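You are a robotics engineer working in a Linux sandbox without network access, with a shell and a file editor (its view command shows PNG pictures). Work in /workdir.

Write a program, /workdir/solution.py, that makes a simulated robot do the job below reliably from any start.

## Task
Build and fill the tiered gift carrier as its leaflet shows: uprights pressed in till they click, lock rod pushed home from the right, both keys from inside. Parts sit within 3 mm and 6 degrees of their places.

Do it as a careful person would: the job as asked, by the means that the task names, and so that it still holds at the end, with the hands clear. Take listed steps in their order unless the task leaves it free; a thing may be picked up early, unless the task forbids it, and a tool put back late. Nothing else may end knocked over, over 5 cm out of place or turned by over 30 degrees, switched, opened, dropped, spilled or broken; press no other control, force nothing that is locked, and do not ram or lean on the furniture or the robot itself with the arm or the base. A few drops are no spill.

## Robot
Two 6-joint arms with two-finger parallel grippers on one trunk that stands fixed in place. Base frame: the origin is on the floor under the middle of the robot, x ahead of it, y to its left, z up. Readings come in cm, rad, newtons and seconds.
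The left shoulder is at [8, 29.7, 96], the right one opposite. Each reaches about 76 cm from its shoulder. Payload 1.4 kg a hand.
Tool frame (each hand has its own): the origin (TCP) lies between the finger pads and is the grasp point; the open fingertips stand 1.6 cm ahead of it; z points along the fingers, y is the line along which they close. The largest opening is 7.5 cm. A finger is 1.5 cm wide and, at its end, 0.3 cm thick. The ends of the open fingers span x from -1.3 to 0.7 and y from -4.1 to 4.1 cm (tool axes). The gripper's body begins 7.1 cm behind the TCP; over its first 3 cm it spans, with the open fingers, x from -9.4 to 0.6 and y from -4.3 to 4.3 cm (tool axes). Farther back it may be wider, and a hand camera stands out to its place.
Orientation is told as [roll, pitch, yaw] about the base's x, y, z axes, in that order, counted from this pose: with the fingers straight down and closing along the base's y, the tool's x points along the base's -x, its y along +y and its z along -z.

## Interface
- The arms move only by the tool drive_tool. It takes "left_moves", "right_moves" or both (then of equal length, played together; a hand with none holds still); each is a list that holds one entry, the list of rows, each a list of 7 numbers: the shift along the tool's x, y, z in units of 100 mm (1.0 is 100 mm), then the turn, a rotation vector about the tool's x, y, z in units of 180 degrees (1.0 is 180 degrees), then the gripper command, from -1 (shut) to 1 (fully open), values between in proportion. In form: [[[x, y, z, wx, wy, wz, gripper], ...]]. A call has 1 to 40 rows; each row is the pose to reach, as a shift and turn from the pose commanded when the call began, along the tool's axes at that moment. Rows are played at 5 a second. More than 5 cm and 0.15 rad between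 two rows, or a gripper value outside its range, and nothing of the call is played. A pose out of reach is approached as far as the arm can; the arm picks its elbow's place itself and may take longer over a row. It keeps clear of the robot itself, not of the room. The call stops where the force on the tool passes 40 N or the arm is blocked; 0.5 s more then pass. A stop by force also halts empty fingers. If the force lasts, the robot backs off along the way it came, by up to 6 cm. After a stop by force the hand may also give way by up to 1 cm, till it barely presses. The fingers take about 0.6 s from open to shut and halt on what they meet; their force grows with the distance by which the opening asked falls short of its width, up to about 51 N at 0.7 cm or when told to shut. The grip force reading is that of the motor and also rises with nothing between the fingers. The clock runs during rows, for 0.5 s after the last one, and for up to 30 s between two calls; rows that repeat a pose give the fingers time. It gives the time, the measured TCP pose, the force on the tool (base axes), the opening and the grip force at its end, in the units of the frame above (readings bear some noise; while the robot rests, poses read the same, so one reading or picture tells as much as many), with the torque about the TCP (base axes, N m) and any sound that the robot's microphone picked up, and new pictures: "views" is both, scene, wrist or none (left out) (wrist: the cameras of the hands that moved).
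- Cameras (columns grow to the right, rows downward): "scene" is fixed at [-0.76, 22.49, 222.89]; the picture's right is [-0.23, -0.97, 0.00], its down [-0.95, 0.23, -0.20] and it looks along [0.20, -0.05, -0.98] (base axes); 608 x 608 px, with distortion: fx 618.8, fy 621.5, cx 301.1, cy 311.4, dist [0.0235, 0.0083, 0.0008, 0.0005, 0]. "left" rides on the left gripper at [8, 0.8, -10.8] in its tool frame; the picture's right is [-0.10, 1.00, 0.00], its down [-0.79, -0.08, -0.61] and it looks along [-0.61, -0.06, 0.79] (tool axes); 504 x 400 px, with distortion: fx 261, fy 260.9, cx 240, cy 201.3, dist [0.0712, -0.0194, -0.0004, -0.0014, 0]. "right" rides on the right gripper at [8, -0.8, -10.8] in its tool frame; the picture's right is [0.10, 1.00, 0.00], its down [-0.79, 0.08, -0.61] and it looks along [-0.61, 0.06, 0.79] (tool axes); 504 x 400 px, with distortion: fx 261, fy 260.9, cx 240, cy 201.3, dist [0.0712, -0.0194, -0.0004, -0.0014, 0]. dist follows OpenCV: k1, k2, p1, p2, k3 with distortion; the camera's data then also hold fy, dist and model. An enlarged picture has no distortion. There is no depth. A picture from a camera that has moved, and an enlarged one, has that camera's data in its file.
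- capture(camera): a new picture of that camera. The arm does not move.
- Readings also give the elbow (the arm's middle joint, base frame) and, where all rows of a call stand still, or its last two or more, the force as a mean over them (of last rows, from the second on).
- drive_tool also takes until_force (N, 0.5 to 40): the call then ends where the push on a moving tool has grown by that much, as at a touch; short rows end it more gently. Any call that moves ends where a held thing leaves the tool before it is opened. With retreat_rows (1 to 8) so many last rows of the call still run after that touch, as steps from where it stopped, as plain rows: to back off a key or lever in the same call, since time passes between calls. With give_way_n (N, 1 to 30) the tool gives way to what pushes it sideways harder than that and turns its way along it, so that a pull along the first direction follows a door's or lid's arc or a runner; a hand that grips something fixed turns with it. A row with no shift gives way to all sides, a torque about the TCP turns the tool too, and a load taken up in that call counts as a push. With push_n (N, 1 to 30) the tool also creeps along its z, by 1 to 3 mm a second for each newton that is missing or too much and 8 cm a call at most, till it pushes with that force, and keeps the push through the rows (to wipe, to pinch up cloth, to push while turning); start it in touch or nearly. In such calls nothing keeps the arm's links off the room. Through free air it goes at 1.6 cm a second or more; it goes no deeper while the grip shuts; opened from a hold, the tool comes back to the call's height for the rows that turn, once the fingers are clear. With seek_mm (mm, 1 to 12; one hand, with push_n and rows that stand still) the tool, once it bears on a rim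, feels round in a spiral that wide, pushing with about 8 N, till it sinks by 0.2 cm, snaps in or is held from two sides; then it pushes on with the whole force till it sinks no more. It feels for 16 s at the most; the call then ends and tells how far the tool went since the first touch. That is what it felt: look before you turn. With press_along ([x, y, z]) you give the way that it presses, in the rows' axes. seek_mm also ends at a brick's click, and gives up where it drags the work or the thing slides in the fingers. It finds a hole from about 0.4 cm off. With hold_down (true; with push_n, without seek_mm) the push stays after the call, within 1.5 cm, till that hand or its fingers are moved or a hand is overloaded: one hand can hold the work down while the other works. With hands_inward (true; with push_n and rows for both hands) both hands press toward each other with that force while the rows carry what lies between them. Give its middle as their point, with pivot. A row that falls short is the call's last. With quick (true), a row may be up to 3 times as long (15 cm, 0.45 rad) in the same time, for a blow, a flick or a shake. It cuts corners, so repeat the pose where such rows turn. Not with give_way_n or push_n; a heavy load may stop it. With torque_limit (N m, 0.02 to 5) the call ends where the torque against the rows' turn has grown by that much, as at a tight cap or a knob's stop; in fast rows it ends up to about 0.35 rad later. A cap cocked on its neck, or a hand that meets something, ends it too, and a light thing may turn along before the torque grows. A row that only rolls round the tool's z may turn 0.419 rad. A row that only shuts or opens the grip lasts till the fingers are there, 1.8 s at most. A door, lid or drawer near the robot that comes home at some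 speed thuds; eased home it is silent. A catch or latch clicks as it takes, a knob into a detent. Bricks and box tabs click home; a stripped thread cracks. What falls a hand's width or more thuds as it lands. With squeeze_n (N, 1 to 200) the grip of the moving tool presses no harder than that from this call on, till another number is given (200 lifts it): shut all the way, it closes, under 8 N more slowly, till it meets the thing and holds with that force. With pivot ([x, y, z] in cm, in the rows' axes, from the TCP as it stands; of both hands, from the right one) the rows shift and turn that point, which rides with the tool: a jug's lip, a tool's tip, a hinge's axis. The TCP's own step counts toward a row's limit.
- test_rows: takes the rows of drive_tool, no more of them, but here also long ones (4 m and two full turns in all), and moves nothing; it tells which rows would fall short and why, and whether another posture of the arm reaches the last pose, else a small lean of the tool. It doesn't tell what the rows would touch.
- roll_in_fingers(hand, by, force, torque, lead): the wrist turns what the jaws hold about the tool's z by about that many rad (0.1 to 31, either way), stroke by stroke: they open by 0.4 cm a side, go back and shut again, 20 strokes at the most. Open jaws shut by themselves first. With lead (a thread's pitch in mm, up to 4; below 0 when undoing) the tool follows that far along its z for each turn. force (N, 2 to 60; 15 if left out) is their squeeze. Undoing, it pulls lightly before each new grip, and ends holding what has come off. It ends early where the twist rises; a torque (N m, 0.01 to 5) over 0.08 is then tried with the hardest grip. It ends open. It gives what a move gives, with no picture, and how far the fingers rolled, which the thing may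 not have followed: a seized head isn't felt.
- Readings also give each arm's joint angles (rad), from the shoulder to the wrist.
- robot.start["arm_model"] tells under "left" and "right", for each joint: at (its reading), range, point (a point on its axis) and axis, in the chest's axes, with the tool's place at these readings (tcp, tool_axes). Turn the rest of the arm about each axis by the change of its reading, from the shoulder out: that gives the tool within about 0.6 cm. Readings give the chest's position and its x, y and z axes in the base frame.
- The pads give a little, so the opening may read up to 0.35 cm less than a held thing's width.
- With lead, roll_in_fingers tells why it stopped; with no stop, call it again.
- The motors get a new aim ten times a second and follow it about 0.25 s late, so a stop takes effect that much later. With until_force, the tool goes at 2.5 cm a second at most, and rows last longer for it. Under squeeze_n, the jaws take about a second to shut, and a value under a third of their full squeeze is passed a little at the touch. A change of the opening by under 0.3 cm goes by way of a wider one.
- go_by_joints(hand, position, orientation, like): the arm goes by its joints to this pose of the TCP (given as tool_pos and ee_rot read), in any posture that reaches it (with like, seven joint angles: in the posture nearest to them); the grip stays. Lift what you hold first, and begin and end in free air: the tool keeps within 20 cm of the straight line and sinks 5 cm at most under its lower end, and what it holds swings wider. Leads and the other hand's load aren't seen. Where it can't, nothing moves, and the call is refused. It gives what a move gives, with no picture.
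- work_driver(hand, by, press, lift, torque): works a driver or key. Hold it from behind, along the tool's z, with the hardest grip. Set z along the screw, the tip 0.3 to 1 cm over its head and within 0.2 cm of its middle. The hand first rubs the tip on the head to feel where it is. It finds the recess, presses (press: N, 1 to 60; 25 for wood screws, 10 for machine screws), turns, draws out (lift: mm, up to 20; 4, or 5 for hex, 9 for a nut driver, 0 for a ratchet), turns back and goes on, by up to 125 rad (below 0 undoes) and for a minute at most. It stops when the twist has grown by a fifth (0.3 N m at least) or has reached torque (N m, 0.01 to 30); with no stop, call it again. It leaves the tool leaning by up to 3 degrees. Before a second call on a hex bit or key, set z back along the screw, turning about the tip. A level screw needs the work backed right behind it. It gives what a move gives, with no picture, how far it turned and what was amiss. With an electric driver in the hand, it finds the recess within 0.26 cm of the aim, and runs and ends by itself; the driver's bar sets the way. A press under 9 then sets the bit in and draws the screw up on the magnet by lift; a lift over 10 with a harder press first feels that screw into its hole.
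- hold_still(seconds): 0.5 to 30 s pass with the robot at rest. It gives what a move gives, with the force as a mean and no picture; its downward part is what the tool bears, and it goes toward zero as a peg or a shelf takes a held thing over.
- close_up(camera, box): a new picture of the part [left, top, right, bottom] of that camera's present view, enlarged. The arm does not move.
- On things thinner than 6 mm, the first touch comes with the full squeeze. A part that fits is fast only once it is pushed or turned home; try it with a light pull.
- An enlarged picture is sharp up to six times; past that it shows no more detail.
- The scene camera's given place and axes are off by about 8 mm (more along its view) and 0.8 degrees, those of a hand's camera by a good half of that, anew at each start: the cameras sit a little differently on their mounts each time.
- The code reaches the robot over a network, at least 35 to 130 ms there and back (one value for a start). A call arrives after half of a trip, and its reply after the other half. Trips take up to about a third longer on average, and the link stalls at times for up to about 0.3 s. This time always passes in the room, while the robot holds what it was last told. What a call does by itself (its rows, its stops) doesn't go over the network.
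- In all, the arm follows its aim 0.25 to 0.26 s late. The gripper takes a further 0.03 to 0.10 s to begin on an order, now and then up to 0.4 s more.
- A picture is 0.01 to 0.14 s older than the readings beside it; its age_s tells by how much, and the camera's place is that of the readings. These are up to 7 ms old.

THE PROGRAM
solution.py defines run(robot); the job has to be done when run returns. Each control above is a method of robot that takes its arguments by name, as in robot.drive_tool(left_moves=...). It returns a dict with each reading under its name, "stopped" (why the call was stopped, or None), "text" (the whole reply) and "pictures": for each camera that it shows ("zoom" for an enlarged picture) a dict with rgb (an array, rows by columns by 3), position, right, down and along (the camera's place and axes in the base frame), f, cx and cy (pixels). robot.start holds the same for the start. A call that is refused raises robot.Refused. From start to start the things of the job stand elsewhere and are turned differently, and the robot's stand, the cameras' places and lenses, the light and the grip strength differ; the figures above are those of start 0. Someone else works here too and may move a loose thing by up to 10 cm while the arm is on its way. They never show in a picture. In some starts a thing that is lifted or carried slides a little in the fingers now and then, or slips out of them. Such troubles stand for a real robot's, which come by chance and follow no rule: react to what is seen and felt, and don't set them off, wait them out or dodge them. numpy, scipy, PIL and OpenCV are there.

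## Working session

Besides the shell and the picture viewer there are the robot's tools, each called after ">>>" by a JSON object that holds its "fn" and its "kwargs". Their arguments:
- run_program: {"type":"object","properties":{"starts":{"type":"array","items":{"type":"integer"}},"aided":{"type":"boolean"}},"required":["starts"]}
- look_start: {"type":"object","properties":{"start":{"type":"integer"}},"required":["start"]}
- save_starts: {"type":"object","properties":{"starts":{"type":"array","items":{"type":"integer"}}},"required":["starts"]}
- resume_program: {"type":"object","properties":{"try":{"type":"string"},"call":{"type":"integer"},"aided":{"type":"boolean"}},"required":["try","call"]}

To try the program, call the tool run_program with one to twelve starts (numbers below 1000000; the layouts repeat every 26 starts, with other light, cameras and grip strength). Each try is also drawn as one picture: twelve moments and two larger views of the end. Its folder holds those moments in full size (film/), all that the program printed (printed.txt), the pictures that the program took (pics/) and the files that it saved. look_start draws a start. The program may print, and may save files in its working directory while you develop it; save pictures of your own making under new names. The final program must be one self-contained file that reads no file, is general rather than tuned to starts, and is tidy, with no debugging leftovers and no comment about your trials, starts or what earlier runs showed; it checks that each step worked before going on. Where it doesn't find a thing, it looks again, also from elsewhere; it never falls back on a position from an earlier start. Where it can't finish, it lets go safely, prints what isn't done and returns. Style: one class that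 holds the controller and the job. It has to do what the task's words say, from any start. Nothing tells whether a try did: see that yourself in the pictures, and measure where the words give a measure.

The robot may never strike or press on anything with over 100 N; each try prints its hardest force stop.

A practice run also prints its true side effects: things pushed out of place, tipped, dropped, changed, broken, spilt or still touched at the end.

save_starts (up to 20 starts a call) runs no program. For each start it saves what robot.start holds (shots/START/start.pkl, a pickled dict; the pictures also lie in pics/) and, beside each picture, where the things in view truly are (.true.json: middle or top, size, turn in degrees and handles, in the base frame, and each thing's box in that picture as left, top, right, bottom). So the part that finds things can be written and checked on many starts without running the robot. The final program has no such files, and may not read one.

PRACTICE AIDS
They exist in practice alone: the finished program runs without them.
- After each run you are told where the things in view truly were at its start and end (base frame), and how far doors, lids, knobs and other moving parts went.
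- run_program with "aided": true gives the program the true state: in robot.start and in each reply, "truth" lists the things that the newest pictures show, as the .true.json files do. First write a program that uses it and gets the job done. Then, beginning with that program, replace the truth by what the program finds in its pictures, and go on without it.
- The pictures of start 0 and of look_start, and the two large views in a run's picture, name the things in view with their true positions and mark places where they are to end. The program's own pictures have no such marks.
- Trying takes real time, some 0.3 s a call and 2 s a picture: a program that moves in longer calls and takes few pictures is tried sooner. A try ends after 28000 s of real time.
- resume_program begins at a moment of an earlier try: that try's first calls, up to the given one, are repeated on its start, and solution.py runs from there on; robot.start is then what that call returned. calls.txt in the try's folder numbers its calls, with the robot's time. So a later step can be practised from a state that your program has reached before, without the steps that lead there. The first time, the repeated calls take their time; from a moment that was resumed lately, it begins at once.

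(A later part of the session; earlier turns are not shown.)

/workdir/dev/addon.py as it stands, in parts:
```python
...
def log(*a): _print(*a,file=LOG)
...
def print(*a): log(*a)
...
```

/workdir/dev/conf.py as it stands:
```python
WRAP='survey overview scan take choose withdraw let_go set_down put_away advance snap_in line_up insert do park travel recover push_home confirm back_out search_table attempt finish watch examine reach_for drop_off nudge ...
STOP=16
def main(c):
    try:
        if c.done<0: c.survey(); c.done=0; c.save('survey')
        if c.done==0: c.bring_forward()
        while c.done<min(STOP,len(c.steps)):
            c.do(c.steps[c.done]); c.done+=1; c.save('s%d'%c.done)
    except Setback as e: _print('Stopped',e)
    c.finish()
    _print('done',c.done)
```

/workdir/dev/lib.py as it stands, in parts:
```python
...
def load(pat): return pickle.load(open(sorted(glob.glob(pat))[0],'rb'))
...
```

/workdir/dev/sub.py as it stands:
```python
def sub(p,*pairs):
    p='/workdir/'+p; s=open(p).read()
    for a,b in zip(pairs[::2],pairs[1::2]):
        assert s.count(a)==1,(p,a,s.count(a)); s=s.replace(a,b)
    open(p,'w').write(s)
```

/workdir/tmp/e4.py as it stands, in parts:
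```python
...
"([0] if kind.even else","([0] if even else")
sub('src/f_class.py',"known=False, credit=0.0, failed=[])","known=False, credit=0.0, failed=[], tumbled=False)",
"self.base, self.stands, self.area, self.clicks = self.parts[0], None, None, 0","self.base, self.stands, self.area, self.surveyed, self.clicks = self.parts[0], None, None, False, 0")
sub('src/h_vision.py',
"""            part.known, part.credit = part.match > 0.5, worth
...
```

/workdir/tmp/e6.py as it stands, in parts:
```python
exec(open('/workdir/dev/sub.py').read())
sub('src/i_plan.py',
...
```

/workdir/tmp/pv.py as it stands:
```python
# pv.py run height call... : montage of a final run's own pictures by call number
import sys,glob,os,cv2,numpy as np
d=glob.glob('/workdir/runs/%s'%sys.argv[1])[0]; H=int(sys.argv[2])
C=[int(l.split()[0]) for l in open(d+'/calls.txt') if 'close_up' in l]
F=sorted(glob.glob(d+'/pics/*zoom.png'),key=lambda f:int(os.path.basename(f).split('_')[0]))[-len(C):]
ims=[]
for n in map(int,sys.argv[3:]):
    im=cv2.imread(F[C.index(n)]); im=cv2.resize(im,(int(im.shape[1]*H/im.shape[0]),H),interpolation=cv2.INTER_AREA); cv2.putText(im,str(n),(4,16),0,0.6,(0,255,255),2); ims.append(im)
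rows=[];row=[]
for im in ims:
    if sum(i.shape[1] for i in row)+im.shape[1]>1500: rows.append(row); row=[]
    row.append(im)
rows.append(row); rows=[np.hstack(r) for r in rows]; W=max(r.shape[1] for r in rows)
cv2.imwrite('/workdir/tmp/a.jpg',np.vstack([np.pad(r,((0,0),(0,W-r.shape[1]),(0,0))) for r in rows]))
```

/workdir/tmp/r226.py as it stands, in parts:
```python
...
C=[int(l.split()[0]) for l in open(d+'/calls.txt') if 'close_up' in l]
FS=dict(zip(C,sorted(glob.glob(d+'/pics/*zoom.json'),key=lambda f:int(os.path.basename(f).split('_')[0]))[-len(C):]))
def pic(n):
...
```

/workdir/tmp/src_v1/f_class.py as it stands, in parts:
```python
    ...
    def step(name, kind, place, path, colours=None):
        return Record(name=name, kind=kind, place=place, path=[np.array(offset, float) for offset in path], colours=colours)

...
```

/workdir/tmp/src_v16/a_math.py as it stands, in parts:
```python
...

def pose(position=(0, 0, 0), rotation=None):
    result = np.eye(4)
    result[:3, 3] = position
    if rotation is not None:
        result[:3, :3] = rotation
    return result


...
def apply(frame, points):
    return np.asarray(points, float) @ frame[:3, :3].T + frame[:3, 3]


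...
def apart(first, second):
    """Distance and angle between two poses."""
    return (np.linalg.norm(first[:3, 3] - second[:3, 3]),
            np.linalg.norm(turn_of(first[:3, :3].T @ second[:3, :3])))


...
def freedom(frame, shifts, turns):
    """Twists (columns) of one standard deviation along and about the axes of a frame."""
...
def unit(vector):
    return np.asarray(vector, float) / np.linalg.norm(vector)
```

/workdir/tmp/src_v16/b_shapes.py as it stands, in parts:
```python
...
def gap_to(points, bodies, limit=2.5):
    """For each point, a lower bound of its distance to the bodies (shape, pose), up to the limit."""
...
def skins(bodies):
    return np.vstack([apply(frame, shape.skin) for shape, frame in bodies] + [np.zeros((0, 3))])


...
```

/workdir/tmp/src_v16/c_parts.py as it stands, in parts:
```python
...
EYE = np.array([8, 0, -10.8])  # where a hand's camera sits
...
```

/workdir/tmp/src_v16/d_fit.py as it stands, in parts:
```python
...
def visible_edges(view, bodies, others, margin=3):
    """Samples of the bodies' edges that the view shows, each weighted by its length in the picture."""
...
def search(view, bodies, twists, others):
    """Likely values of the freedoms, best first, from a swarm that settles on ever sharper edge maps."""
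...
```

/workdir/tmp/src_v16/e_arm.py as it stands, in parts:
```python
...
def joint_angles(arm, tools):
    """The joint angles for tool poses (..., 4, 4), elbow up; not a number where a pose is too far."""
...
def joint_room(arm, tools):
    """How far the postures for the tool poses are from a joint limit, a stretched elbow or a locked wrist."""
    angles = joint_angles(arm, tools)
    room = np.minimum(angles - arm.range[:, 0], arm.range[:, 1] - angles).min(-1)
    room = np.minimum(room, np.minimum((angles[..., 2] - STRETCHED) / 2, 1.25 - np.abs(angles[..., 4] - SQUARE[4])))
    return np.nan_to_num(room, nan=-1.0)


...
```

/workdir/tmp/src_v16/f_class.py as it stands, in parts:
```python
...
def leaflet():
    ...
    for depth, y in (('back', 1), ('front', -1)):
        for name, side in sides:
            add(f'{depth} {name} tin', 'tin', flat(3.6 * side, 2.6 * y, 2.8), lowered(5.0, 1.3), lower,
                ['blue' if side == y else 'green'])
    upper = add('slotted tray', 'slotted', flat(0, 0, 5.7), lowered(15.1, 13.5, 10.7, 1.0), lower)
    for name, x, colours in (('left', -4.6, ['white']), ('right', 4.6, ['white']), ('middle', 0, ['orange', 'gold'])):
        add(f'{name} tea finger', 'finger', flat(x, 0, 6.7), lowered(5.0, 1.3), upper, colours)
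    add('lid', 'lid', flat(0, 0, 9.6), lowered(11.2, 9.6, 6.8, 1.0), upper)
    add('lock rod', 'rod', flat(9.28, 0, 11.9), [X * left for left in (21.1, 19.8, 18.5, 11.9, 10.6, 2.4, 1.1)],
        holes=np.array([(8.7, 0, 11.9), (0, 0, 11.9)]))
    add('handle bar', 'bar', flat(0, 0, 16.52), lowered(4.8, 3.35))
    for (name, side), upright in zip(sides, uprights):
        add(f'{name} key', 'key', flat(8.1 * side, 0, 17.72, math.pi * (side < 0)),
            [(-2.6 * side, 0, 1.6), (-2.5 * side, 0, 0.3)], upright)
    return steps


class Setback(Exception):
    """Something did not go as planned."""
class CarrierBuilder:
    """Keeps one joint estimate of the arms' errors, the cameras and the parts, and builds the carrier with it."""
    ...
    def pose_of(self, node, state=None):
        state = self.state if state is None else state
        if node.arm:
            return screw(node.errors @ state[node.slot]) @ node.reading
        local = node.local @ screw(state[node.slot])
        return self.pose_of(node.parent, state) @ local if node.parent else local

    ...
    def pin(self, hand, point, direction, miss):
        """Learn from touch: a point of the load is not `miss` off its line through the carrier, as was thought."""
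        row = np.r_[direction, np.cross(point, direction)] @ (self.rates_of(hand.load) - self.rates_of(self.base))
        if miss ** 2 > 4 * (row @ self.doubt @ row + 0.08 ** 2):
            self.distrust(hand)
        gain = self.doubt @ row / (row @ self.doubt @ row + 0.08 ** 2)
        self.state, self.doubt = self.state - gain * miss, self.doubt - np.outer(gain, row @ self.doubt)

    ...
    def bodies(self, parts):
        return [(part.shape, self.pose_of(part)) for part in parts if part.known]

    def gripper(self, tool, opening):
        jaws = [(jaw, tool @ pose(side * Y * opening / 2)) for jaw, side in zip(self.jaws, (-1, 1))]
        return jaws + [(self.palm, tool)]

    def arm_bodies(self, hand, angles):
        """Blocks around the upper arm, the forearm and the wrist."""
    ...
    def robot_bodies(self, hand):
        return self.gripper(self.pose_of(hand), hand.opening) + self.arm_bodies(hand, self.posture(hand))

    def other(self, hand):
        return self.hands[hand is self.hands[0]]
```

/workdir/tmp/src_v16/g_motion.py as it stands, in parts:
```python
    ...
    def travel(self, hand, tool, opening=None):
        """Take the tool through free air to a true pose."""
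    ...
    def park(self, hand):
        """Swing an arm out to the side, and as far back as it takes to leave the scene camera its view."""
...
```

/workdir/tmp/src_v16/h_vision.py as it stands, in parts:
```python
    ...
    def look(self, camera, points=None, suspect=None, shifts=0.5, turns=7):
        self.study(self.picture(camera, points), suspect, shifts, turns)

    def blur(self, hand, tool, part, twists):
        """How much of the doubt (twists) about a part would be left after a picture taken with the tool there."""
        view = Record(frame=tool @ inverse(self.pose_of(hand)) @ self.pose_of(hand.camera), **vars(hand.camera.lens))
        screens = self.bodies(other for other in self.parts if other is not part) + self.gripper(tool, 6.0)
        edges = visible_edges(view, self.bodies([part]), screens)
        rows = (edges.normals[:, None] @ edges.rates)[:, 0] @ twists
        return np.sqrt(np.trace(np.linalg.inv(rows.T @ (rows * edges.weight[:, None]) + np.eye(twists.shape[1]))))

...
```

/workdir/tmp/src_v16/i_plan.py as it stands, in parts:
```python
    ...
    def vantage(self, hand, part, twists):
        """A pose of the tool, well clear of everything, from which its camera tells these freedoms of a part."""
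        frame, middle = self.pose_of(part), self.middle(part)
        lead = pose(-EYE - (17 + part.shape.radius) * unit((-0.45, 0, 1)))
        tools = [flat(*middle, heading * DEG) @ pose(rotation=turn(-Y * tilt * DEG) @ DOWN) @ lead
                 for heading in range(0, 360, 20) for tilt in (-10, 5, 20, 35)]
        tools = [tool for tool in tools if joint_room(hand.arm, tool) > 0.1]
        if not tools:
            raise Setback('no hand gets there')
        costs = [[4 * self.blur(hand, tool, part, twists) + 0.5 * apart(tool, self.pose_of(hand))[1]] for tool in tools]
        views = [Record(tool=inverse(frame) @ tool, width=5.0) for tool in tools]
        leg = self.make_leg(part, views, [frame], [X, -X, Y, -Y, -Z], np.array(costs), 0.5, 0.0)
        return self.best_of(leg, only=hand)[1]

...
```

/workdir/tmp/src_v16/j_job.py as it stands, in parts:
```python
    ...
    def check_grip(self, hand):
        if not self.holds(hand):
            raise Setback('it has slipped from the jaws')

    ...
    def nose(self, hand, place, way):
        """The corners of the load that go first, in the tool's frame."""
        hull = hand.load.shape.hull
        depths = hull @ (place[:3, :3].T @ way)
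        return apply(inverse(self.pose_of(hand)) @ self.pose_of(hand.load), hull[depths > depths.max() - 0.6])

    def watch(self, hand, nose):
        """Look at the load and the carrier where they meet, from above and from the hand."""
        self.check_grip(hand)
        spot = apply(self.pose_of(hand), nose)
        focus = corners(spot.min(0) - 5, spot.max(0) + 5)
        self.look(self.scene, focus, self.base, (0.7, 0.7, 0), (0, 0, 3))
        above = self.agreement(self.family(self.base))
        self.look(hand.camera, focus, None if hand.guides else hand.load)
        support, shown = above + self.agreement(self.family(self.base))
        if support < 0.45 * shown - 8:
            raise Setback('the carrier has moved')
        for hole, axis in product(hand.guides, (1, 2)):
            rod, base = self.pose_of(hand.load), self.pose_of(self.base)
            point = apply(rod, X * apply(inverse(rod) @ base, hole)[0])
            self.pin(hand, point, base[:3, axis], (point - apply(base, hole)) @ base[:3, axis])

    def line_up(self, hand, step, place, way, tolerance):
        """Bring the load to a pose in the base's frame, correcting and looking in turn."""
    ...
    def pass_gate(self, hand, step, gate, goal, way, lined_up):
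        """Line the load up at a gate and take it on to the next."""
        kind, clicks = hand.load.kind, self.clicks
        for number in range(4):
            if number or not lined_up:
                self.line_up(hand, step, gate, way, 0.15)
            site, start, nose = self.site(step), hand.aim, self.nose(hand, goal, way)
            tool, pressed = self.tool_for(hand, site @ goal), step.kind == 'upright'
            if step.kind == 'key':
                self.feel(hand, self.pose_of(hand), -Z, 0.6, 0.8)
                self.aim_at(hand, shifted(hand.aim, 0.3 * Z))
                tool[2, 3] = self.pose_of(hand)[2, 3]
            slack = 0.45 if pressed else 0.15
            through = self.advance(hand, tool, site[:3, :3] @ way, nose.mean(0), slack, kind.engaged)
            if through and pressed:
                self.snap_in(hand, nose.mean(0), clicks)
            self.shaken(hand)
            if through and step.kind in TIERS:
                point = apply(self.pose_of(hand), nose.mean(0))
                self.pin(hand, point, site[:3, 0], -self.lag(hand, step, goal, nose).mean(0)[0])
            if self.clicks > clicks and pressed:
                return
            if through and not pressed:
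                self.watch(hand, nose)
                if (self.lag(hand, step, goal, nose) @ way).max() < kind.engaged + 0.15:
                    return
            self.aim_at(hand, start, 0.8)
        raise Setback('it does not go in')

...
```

View /workdir/tmp/a.jpg

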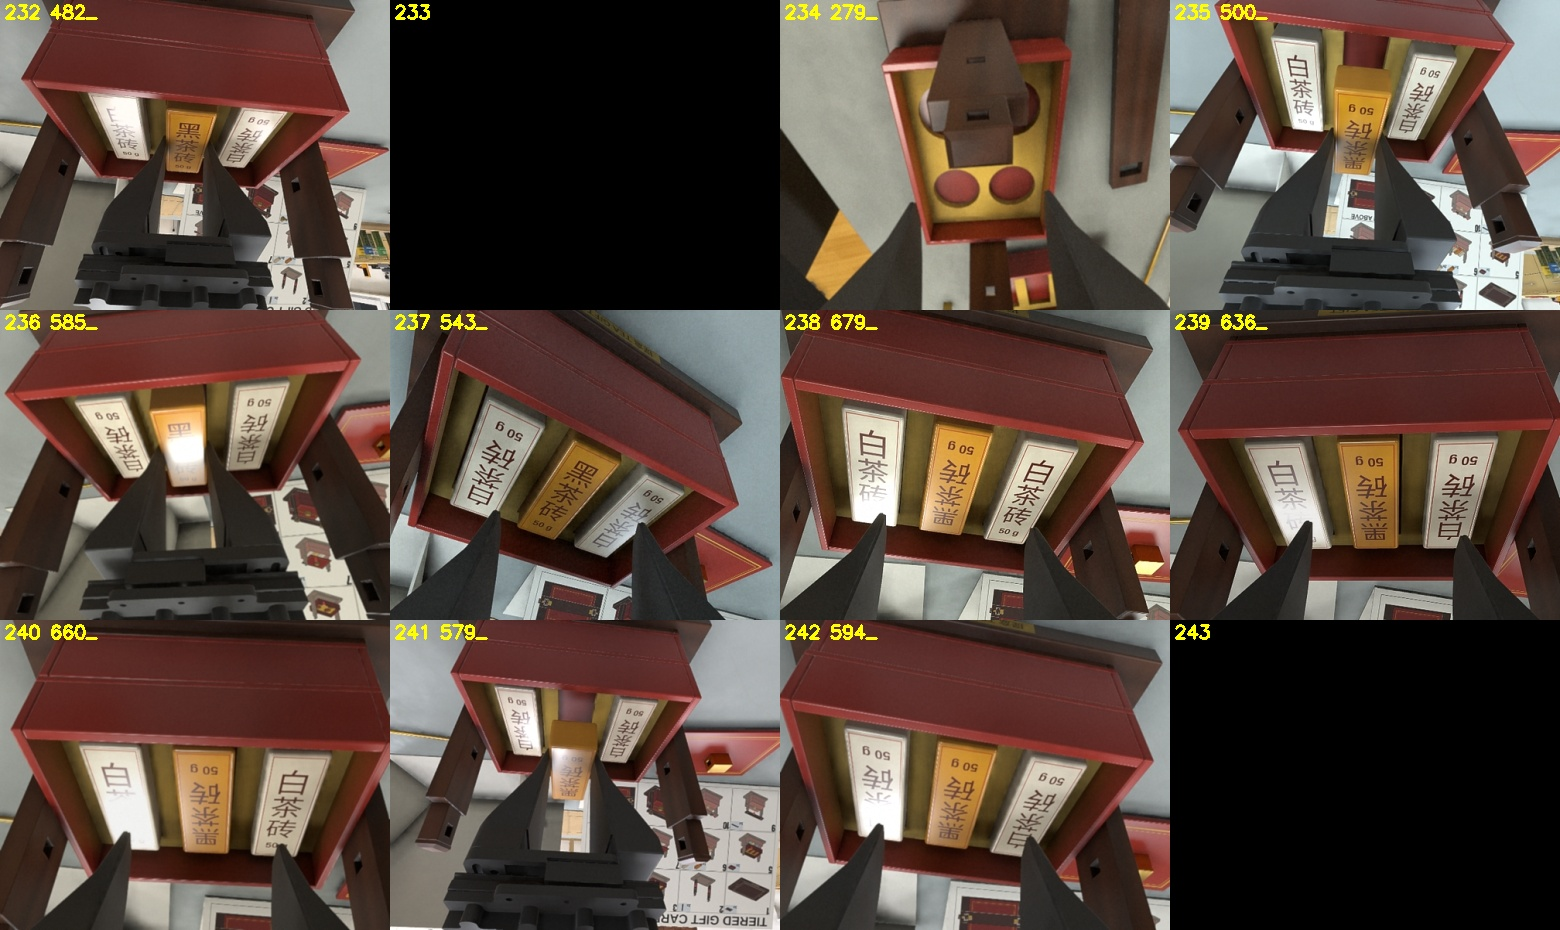

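View /workdir/runs/046_start240/film.png

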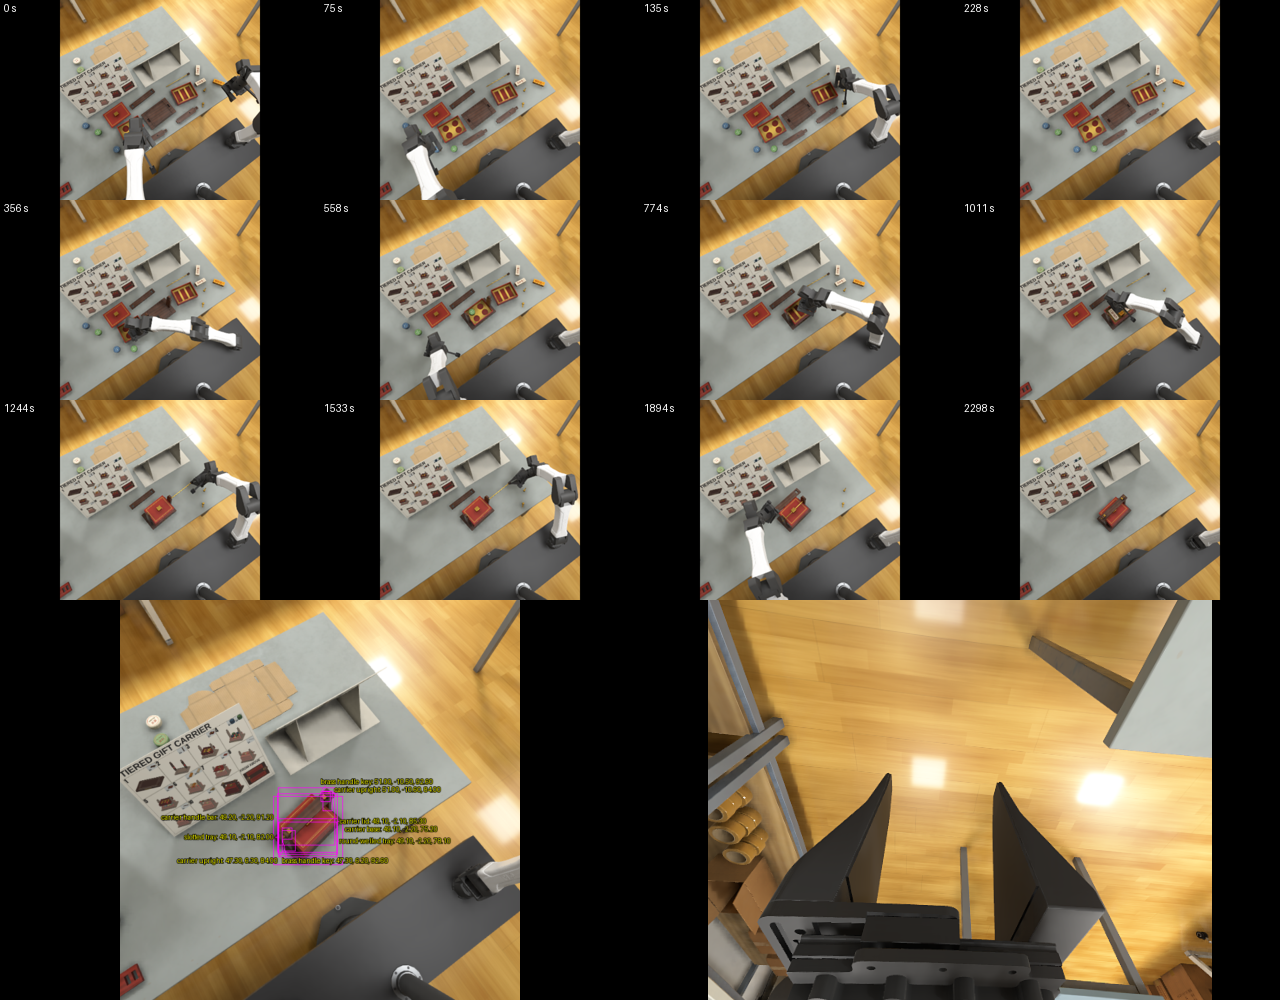

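```bash
cd /workdir && cat > tmp/fing.py <<'E'
# fing.py run-prefix start:x,y,yaw ... : the last close view of the three fingers in each try
import sys,glob,os,json,cv2,numpy as np
ims=[]
for a in sys.argv[2:]:
    n,xy=a.split(':'); x,y,w=map(float,xy.split(',')); d='/workdir/runs/%s_start%s'%(sys.argv[1],n); best=None; e=np.array([np.cos(np.radians(w)),np.sin(np.radians(w)),0])
    for f in sorted(glob.glob(d+'/pics/*zoom.json'),key=lambda f:int(os.path.basename(f).split('_')[0])):
        p=json.load(open(f)); v=np.array([x,y,82.9])-p['position']
        if np.linalg.norm(v)>28: continue
        z=v@p['along']; u=np.array([v@p['right'],v@p['down']])*p['f']/z+(p['cx'],p['cy'])
        im=cv2.imread(f[:-4]+'png'); H,W=im.shape[:2]
        if z<5 or abs(u[0]-W/2)>0.2*W or abs(u[1]-H/2)>0.25*H: continue
        r=int(p['f']*6.5/z); c=im[max(0,int(u[1])-r//2):int(u[1])+r//2,max(0,int(u[0])-r):int(u[0])+r].astype(float)
        b,g,rr=c.transpose(2,0,1); white=((c.min(2)>0.75*c.max(2))&(c.max(2)>110)).mean(); orange=((rr>1.25*g)&(g>1.5*b)&(rr>110)).mean(); red=((rr>1.6*g)&(g<1.3*b)).mean()
        if white>0.12 and orange>0.04 and red<0.3: best=im,os.path.basename(f)
    im=cv2.resize(best[0],(390,310),interpolation=cv2.INTER_AREA) if best else np.zeros((310,390,3),np.uint8)
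    cv2.putText(im,n+' '+(best[1][:4] if best else ''),(4,18),0,0.6,(0,255,255),2); ims.append(im)
while len(ims)%4: ims.append(ims[0]*0)
cv2.imwrite('/workdir/tmp/a.jpg',np.vstack([np.hstack(ims[k:k+4]) for k in range(0,len(ims),4)]))
E
python3 tmp/fing.py 046 232:46.5,6.4,0 233:44.9,14.3,0 234:38.9,11.2,0 235:45.4,-11,0 236:38.6,13.8,0 241:46.6,-1.4,0 243:43.1,-3.6,0; awk '$2>1150 && $2<1800' runs/046_start240/calls.txt | awk '{printf "%s%s ", $1, ($4=="close_up"?"c":"")}' | fold -w 200
```

```text
680 681 682 683 684 685 686c 687c 688c 689 690c 691 692 693 694 695c 696 697 698c 699c 700c 701 702 703 704c 705c 706 707 708 709 710 711 712 713 714c 715c 716 717 718 719 720 721 722 723 724 725 726 
727 728 729 730 731 732 733 734c 735c 736 737 738 739 740 741 742 743 744 745 746c 747c 748 749 750 751 752 753c 754c 755 756 757 758 759 760 761 762 763 764 765 766 767 768 769 770 771 772 773 774c 7
75c 776c 777c 778c 779 780 781c 782 783 784 785 786 787 788c 789 790 791c 792c 793c 794c 795c 796 797 798 799 800c 801c 802 803c 804 805 806 807 808c 809 810 811c 812c 813c 814 815 816c 817c 818 819 8
20 821 822 823 824 825 826c 827c 828 829 830c 831c 832 833 834 835 836 837 838 839 840 841 842 843 844 845 846 847 848 849 850 851 852 853 854 855 856 857 858 859 860 861 862 863 864 865 866 867c 868c
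 869 870 871 872 873c 874c 875 876 877 878 879 880 881 882 883 884 885 886 887 888 889 890 891c 892c 893 894 895c 896c 897 898 899 900 901 902 903 904 905 906 907 908 909 910 911 912 913 914 915 916 9
17 918 919 920 921 922 923 924 925 926 927 928 929 930 931 932 933 934 935 936 937 938 939 940 941 942 943 944 945 946 947 948 949 950 951 952 953 954 955 956 957 958 959 960 961 962 963 964 965 966c 
967c 968 969 970 971c 972c 973 974 975c 976c 977 978 979 980 981 982 983 984c 985c 986 987 988c 989c 990 991 992 993 994c 995c 996 997c 998c 999 1000 1001 1002 1003 1004 1005 1006 1007 1008 1009 1010 
1011 1012 1013c 1014c 1015 1016c 1017c 1018 1019 1020 1021 1022 1023 1024 1025 1026 1027 1028 1029 1030 1031 1032 1033 1034c 1035c 1036 1037 1038 1039 1040 1041c 1042c 1043 1044 1045 1046 1047 1048 10
49 1050 1051 1052 1053c 1054c 1055 1056 1057c 1058c 1059 1060 1061 1062 1063 1064 1065 1066c 1067c 1068 1069 1070 1071 1072 1073c 1074c 1075 1076 1077 1078 1079 1080 1081 1082 1083 1084 1085 1086 1087
c 
```

View /workdir/tmp/a.jpg

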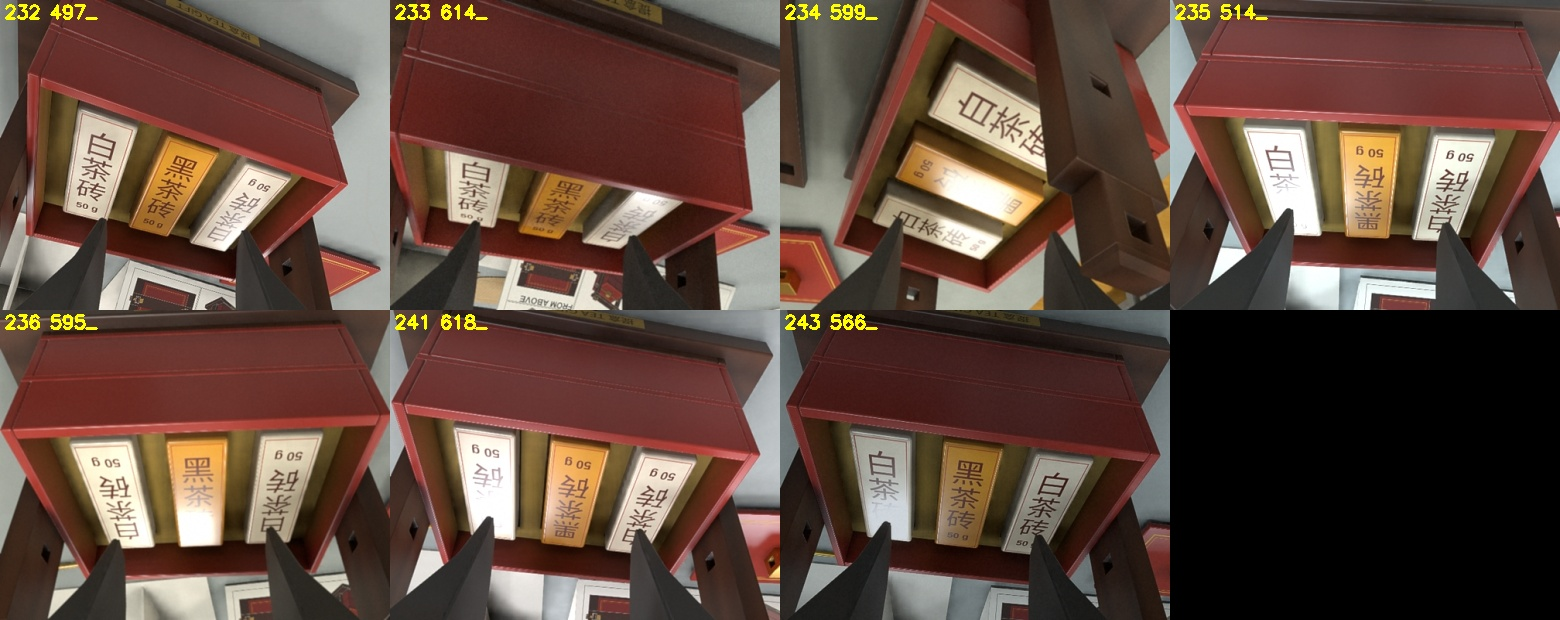

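```bash
cd /workdir && python3 tmp/pv.py 046_start240 290 700 704 705 714 715 734 735 746 747 753 754 826 827 867 868 891 892 966 967
```

```text
(no output)
```

View /workdir/tmp/a.jpg

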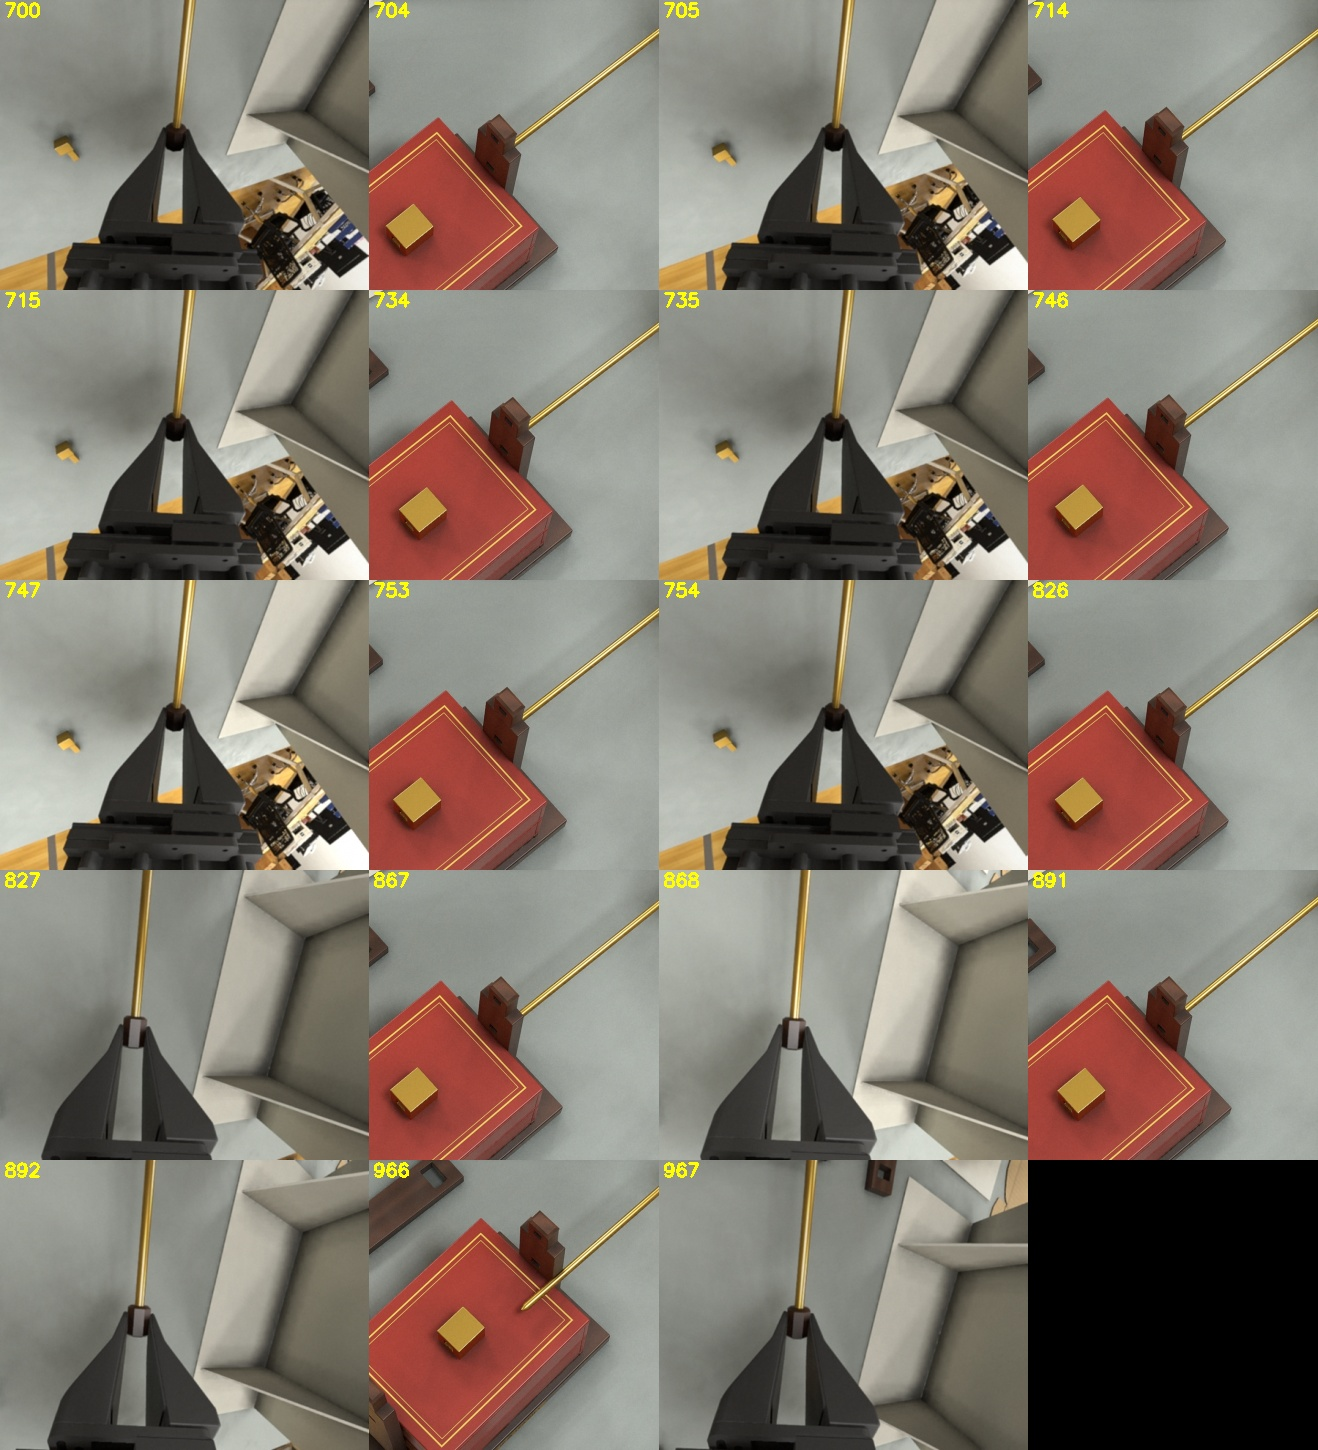

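```bash
cd /workdir && sed -n '/^def gap_to/,/^def skins/p;/^def gap_between/,/^$/p' src/*.py | head -50; grep -n "vantage(\|self.blur(\|self.watch(\|self.line_up(" src/*.py; ls runs/0[34]*/ck_*_s12.pkl | tail -40 | tr '\n' ' '
```

```text
def gap_to(points, bodies, limit=2.5):
    """For each point, a lower bound of its distance to the bodies (shape, pose), up to the limit."""
    gaps = np.full(len(points), limit)
    for shape, frame in bodies:
        offsets = points - apply(frame, shape.middle)
        near = np.flatnonzero(np.einsum('ij,ij->i', offsets, offsets) < (shape.radius + limit) ** 2)
        if len(near):
            local = apply(inverse(frame), points[near]).T
            for planes in shape.solids:
                gaps[near] = np.minimum(gaps[near], (planes[:, :3] @ local + planes[:, 3:]).max(0))
    return gaps


def skins(bodies):
def gap_between(movers, bodies):
    """The clearance between two sets of bodies."""
    points, others = skins(movers), skins(bodies)
    others = others[((others > points.min(0) - 1) & (others < points.max(0) + 1)).all(1)]
    return min(gap_to(points, bodies).min(), gap_to(others, movers).min(initial=9))

src/i_plan.py:179:    def vantage(self, hand, part, twists):
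src/i_plan.py:188:        costs = [[4 * self.blur(hand, tool, part, twists) + 0.5 * apart(tool, self.pose_of(hand))[1]] for tool in tools]
src/j_job.py:45:            self.travel(hand, self.vantage(hand, part, freedom(pose(self.middle(part)), 0.1, 1)), 7.5)
src/j_job.py:329:            self.watch(hand, nose)
src/j_job.py:365:                self.line_up(hand, step, gate, way, 0.15)
src/j_job.py:383:                self.watch(hand, nose)
src/j_job.py:399:            self.line_up(hand, step, path[0], way, 0.4)
src/j_job.py:492:                self.travel(hand, self.vantage(hand, part, freedom(*self.freedoms(step))), 6.0)
runs/032_start113/ck_0564_s12.pkl runs/032_start54/ck_0586_s12.pkl runs/032_start56/ck_0665_s12.pkl runs/032_start62/ck_0600_s12.pkl runs/032_start63/ck_0596_s12.pkl runs/032_start89/ck_0580_s12.pkl runs/036_start17/ck_0598_s12.pkl runs/036_start18/ck_0577_s12.pkl runs/036_start19/ck_0608_s12.pkl runs/036_start20/ck_0566_s12.pkl runs/036_start21/ck_0635_s12.pkl runs/036_start22/ck_0698_s12.pkl runs/036_start40/ck_0556_s12.pkl runs/036_start42/ck_0725_s12.pkl runs/038_start65/ck_0597_s12.pkl runs/038_start66/ck_0543_s12.pkl runs/038_start67/ck_0552_s12.pkl runs/038_start68/ck_0778_s12.pkl runs/038_start73/ck_0788_s12.pkl runs/038_start74/ck_0586_s12.pkl runs/039_start23/ck_0572_s12.pkl runs/039_start24/ck_0573_s12.pkl runs/039_start25/ck_0554_s12.pkl runs/039_start28/ck_0597_s12.pkl runs/039_start30/ck_0598_s12.pkl runs/039_start31/ck_0634_s12.pkl runs/039_start68/ck_0657_s12.pkl runs/039_start71/ck_0557_s12.pkl runs/040_start208/ck_0719_s12.pkl runs/040_start209/ck_0540_s12.pkl runs/040_start210/ck_0752_s12.pkl runs/040_start211/ck_0553_s12.pkl runs/040_start212/ck_0570_s12.pkl runs/040_start213/ck_0585_s12.pkl runs/040_start214/ck_0564_s12.pkl runs/040_start215/ck_0593_s12.pkl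 runs/040_start216/ck_0679_s12.pkl runs/040_start217/ck_0586_s12.pkl runs/040_start218/ck_0566_s12.pkl runs/040_start219/ck_0589_s12.pkl 
```

```bash
cd /workdir && python3 - <<'E'
import glob,re,numpy as np
P=[];Er=[]
for f in glob.glob('runs/03[2-9]*/log.txt')+glob.glob('runs/04[0-3]*/log.txt'):
    kind=None
    for l in open(f):
        m=re.search(r'>insert (\w+)',l)
        if m: kind=m.group(1)
        m=re.search(r'PIN (\S+)',l)
        if m and kind=='rod': P.append((abs(float(m.group(1))),f[5:18],l.split()[0]))
print(len(P),np.percentile([p[0] for p in P],[50,90,99]),sorted(P)[-8:])
exec(open('dev/sub.py').read())
sub('src/f_class.py','(21.1, 19.8, 18.5, 11.9, 10.6, 2.4, 1.1)','(21.1, 19.8, 17.8, 11.9, 10.1, 2.4, 1.1)')
sub('src/h_vision.py','''        screens = self.bodies(other for other in self.parts if other is not part) + self.gripper(tool, 6.0)
        edges = visible_edges(view, self.bodies([part]), screens)''','''        screens = self.bodies(other for other in self.parts if other is not part) + self.gripper(tool, 6.0)
        edges = visible_edges(view, self.bodies([part]), screens + self.robot_bodies(self.other(hand)))''')
sub('src/i_plan.py','''    def vantage(self, hand, part, twists):
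        """A pose of the tool, well clear of everything, from which its camera tells these freedoms of a part."""
        frame, middle = self.pose_of(part), self.middle(part)
        lead = pose(-EYE - (17 + part.shape.radius) * unit((-0.45, 0, 1)))
''','''    def keeps_apart(self, hand, tool):
        """Whether the arm, with its tool there, is well away from the other arm."""
        points = skins(self.gripper(tool, 7.5) + self.arm_bodies(hand, joint_angles(hand.arm, tool))[1:])
        return gap_to(points, self.robot_bodies(self.other(hand)), 6.0).min() > 5

    def vantage(self, hand, part, twists, spot=None):
        """A pose of the tool, well clear of everything, from which its camera tells these freedoms of a part.

        The camera looks at the whole part, or at one spot of it.
        """
        frame = self.pose_of(part)
        middle, distance = (self.middle(part), 17 + part.shape.radius) if spot is None else (spot, 24)
        lead = pose(-EYE - distance * unit((-0.45, 0, 1)))
''','if joint_room(hand.arm, tool) > 0.1]','if joint_room(hand.arm, tool) > 0.1 and self.keeps_apart(hand, tool)]')
sub('src/j_job.py','''    def watch(self, hand, nose):
        """Look at the load and the carrier where they meet, from above and from the hand."""
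        self.check_grip(hand)
        spot = apply(self.pose_of(hand), nose)
''','''    def summon(self, hand, nose):
        """Bring the other hand, if it gets there, to where its camera shows how high the load's leading end is."""
        helper, spot = self.other(hand), apply(self.pose_of(hand), nose).mean(0)
        with suppress(Setback):
            self.travel(helper, self.vantage(helper, hand.load, freedom(pose(spot), (0.15, 0.15, 0.4), 1), spot), 6.0)

    def watch(self, hand, nose):
        """Look at the load and the carrier where they meet: from above, from the hand, and from the other if near."""
        self.check_grip(hand)
        spot, helper = apply(self.pose_of(hand), nose), self.other(hand)
''','''            raise Setback('the carrier has moved')
''','''            raise Setback('the carrier has moved')
        if apart(self.pose_of(helper.camera), pose(spot.mean(0)))[0] < 30:
            self.look(helper.camera, focus, hand.load)
''','''            self.pin(hand, point, base[:3, axis], (point - apply(base, hole)) @ base[:3, axis])
''','''            miss = (point - apply(base, hole)) @ base[:3, axis]
            if abs(miss) > 1.5:
                raise Setback('it has missed its hole')
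            self.pin(hand, point, base[:3, axis], miss)
''','''        """Line the load up at a gate and take it on to the next."""
        kind, clicks = hand.load.kind, self.clicks
        for number in range(4):
            if number or not lined_up:
                self.line_up(hand, step, gate, way, 0.15)
''','''        """Line the load up at a gate and take it on to the next. After a miss, the other hand's camera helps."""
        kind, clicks = hand.load.kind, self.clicks
        for number in range(4):
            try:
                if number:
                    self.summon(hand, self.nose(hand, gate, way))
                if number or not lined_up:
                    self.line_up(hand, step, gate, way, 0.15)
            finally:
                self.park(self.other(hand))
''')
E
sed -i "s/search_carrier'/search_carrier summon'/" dev/conf_full.py; cp dev/conf_full.py dev/conf.py; echo "STOP=13" >> dev/conf.py; ./mk.sh
```

```text
614 [0.04   0.11   0.1887] [(0.18, '040_start213/', '678'), (0.19, '038_start74/l', '651'), (0.19, '038_start74/l', '657'), (0.21, '032_start113/', '618'), (0.21, '038_start74/l', '657'), (0.21, '039_start23/l', '639'), (0.22, '040_start210/', '852'), (0.56, '040_start218/', '648')]
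2328 solution.py
```

```bash
cd /workdir && cat >> dev/conf.py <<'E'
if 'start240' not in os.getcwd():
    STOP=16; _line_up=CarrierBuilder.line_up
    def _forced(s,hand,step,place,way,tol):
        if tol<0.2 and 'front' not in step.name: s.summon(hand,s.nose(hand,place,way))
        return _line_up(s,hand,step,place,way,tol)
    CarrierBuilder.line_up=_forced
E
```

```text
(no output)
```

>>> {"fn": "run_program", "kwargs": {"starts": [240,226,235], "aided": true}}

```text
start 240: the program ran to its end; ended at 1229 s after 746 calls; force stops 0; side effects: none; picture: runs/047_start240/film.png
truly, at the start (base frame, cm): carrier base middle [48.2, -5.3, 75.2], turned -86.0 degrees; round-welled tray middle [48.6, 16.0, 76.2], turned -92.0 degrees; slotted tray middle [49.9, -28.7, 76.2], turned -99.0 degrees; little tea tin middle [59.5, 36.1, 75.3], turned -53.0 degrees; little tea tin middle [68.2, 41.2, 75.3], turned -5.0 degrees; little tea tin middle [42.8, 31.0, 75.3], turned 171.0 degrees; little tea tin middle [36.9, 21.4, 75.3], turned -34.0 degrees; wrapped tea finger middle [51.0, -44.7, 75.1], turned -4.0 degrees; wrapped tea finger middle [43.1, -56.0, 75.1], turned -57.0 degrees; wrapped tea finger middle [60.1, -49.1, 75.1], turned 49.0 degrees; carrier lid middle [63.7, 19.8, 75.7], turned -86.0 degrees; lock rod middle [62.1, -32.0, 74.5], turned -92.0 degrees; carrier handle bar middle [64.0, -1.4, 74.6], turned -83.0 degrees; brass handle key middle [35.8, -35.4, 74.8], turned 138.0 degrees; brass handle key middle [44.6, -44.2, 74.8], turned -66.0 degrees; carrier upright middle [35.8, 5.8, 74.6], turned -94.0 degrees
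truly, at the end (base frame, cm): carrier base middle [48.4, -5.3, 75.2], turned -84.0 degrees; round-welled tray middle [48.4, -5.2, 78.1], turned -84.0 degrees; slotted tray middle [48.4, -5.3, 82.0], turned -84.0 degrees; little tea tin middle [46.1, -9.0, 78.1], turned -64.0 degrees; little tea tin middle [51.3, -8.5, 78.1], turned 109.0 degrees; little tea tin middle [50.6, -1.5, 78.1], turned -73.0 degrees; carrier lid middle [48.4, -5.3, 85.3], turned -84.0 degrees; lock rod middle [48.5, -5.9, 85.8], turned -84.0 degrees; carrier handle bar middle [64.0, -1.4, 74.6], turned -83.0 degrees; brass handle key middle [35.8, -35.4, 74.8], turned 138.0 degrees; brass handle key middle [44.6, -44.2, 74.8], turned -66.0 degrees; carrier upright middle [49.2, -13.9, 84.0], turned 96.0 degrees; carrier upright middle [47.5, 3.3, 84.0], turned 95.0 degrees
done 13

start 226: the program ran to its end; ended at 1507 s after 980 calls; force stops 0; side effects: none; picture: runs/047_start226/film.png
truly, at the start (base frame, cm): carrier base middle [39.1, 8.8, 75.2], turned -89.0 degrees; round-welled tray middle [38.0, 32.2, 76.2], turned -90.0 degrees; slotted tray middle [43.8, -14.9, 76.2], turned -71.0 degrees; little tea tin middle [26.9, 32.5, 75.3], turned 72.0 degrees; little tea tin middle [41.2, 50.6, 75.3], turned 149.0 degrees; little tea tin middle [48.7, 47.3, 75.3], turned 170.0 degrees; little tea tin middle [31.7, 44.7, 75.3], turned -24.0 degrees; wrapped tea finger middle [28.0, -36.0, 75.1], turned 77.0 degrees; wrapped tea finger middle [56.1, -35.4, 75.1], turned -168.0 degrees; wrapped tea finger middle [39.6, -40.5, 75.1], turned 152.0 degrees; carrier lid middle [52.7, 31.5, 75.7], turned -93.0 degrees; lock rod middle [57.3, -13.3,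 74.5], turned -87.0 degrees; carrier handle bar middle [55.6, 10.1, 74.6], turned -89.0 degrees; brass handle key middle [26.5, -24.5, 74.8], turned -117.0 degrees; brass handle key middle [42.6, -28.1, 74.8], turned -40.0 degrees; carrier upright middle [26.0, 17.3, 74.6], turned -94.0 degrees
truly, at the end (base frame, cm): carrier base middle [39.1, 8.8, 75.2], turned -90.0 degrees; round-welled tray middle [39.1, 8.9, 78.1], turned 90.0 degrees; slotted tray middle [39.2, 8.8, 82.0], turned -90.0 degrees; little tea tin middle [41.7, 12.5, 78.1], turned -27.0 degrees; little tea tin middle [41.7, 5.3, 78.1], turned 106.0 degrees; little tea tin middle [36.5, 12.4, 78.1], turned 145.0 degrees; little tea tin middle [36.5, 5.3, 78.1], turned -63.0 degrees; carrier lid middle [39.2, 8.9, 85.3], turned -90.0 degrees; lock rod middle [39.1, 8.2, 85.8], turned -89.0 degrees; carrier handle bar middle [39.1, 8.8, 91.2], turned -90.0 degrees; brass handle key middle [39.2, 0.3, 92.6], turned -90.0 degrees; brass handle key middle [39.0, 17.4, 92.6], turned 90.0 degrees; carrier upright middle [39.1, 17.5, 84.0], turned -90.0 degrees; carrier upright middle [39.2, 0.2, 84.0], turned 90.0 degrees
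done 16

start 235: the program ran to its end; ended at 1410 s after 941 calls; force stops 0; side effects: none; picture: runs/047_start235/film.png
truly, at the start (base frame, cm): carrier base middle [45.4, -11.0, 75.2], turned -87.0 degrees; round-welled tray middle [43.4, 13.0, 76.2], turned -87.0 degrees; slotted tray middle [45.7, -32.9, 76.2], turned 1.0 degrees; little tea tin middle [44.9, 29.5, 75.3], turned -175.0 degrees; little tea tin middle [39.8, 39.4, 75.3], turned -145.0 degrees; little tea tin middle [32.3, 14.2, 75.3], turned -136.0 degrees; little tea tin middle [65.3, 34.8, 75.3], turned -110.0 degrees; wrapped tea finger middle [44.3, -49.9, 75.1], turned -156.0 degrees; wrapped tea finger middle [45.4, -60.3, 75.1], turned -60.0 degrees; wrapped tea finger middle [51.8, -48.3, 75.1], turned -8.0 degrees; carrier lid middle [59.1, 15.5, 75.7], turned -82.0 degrees; lock rod middle [59.7, -37.0, 74.5], turned -86.0 degrees; carrier handle bar middle [59.5, -8.3, 74.6], turned -89.0 degrees; brass handle key middle [36.8, -43.0, 74.8], turned -28.0 degrees; brass handle key middle [29.1, -47.7, 74.8], turned -33.0 degrees; carrier upright middle [31.6, -1.3, 74.6], turned -83.0 degrees
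truly, at the end (base frame, cm): carrier base middle [45.3, -11.0, 75.2], turned -87.0 degrees; round-welled tray middle [45.3, -11.0, 78.1], turned -87.0 degrees; slotted tray middle [45.3, -11.1, 82.0], turned 93.0 degrees; little tea tin middle [47.7, -7.2, 78.1], turned 145.0 degrees; little tea tin middle [42.6, -7.6, 78.1], turned 138.0 degrees; little tea tin middle [48.2, -14.5, 78.1], turned 87.0 degrees; carrier lid middle [45.3, -11.0, 85.3], turned -86.0 degrees; lock rod middle [45.4, -11.6, 85.8], turned -87.0 degrees; carrier handle bar middle [45.3, -11.1, 91.2], turned -87.0 degrees; brass handle key middle [44.9, -2.5, 92.6], turned 93.0 degrees; brass handle key middle [45.8, -19.6, 92.6], turned -85.0 degrees; carrier upright middle [44.8, -2.4, 84.0], turned 94.0 degrees; carrier upright middle [45.8, -19.7, 84.0], turned 93.0 degrees; long top board middle [35.0, 71.0, 74.6], turned -90.0 degrees
done 16
```

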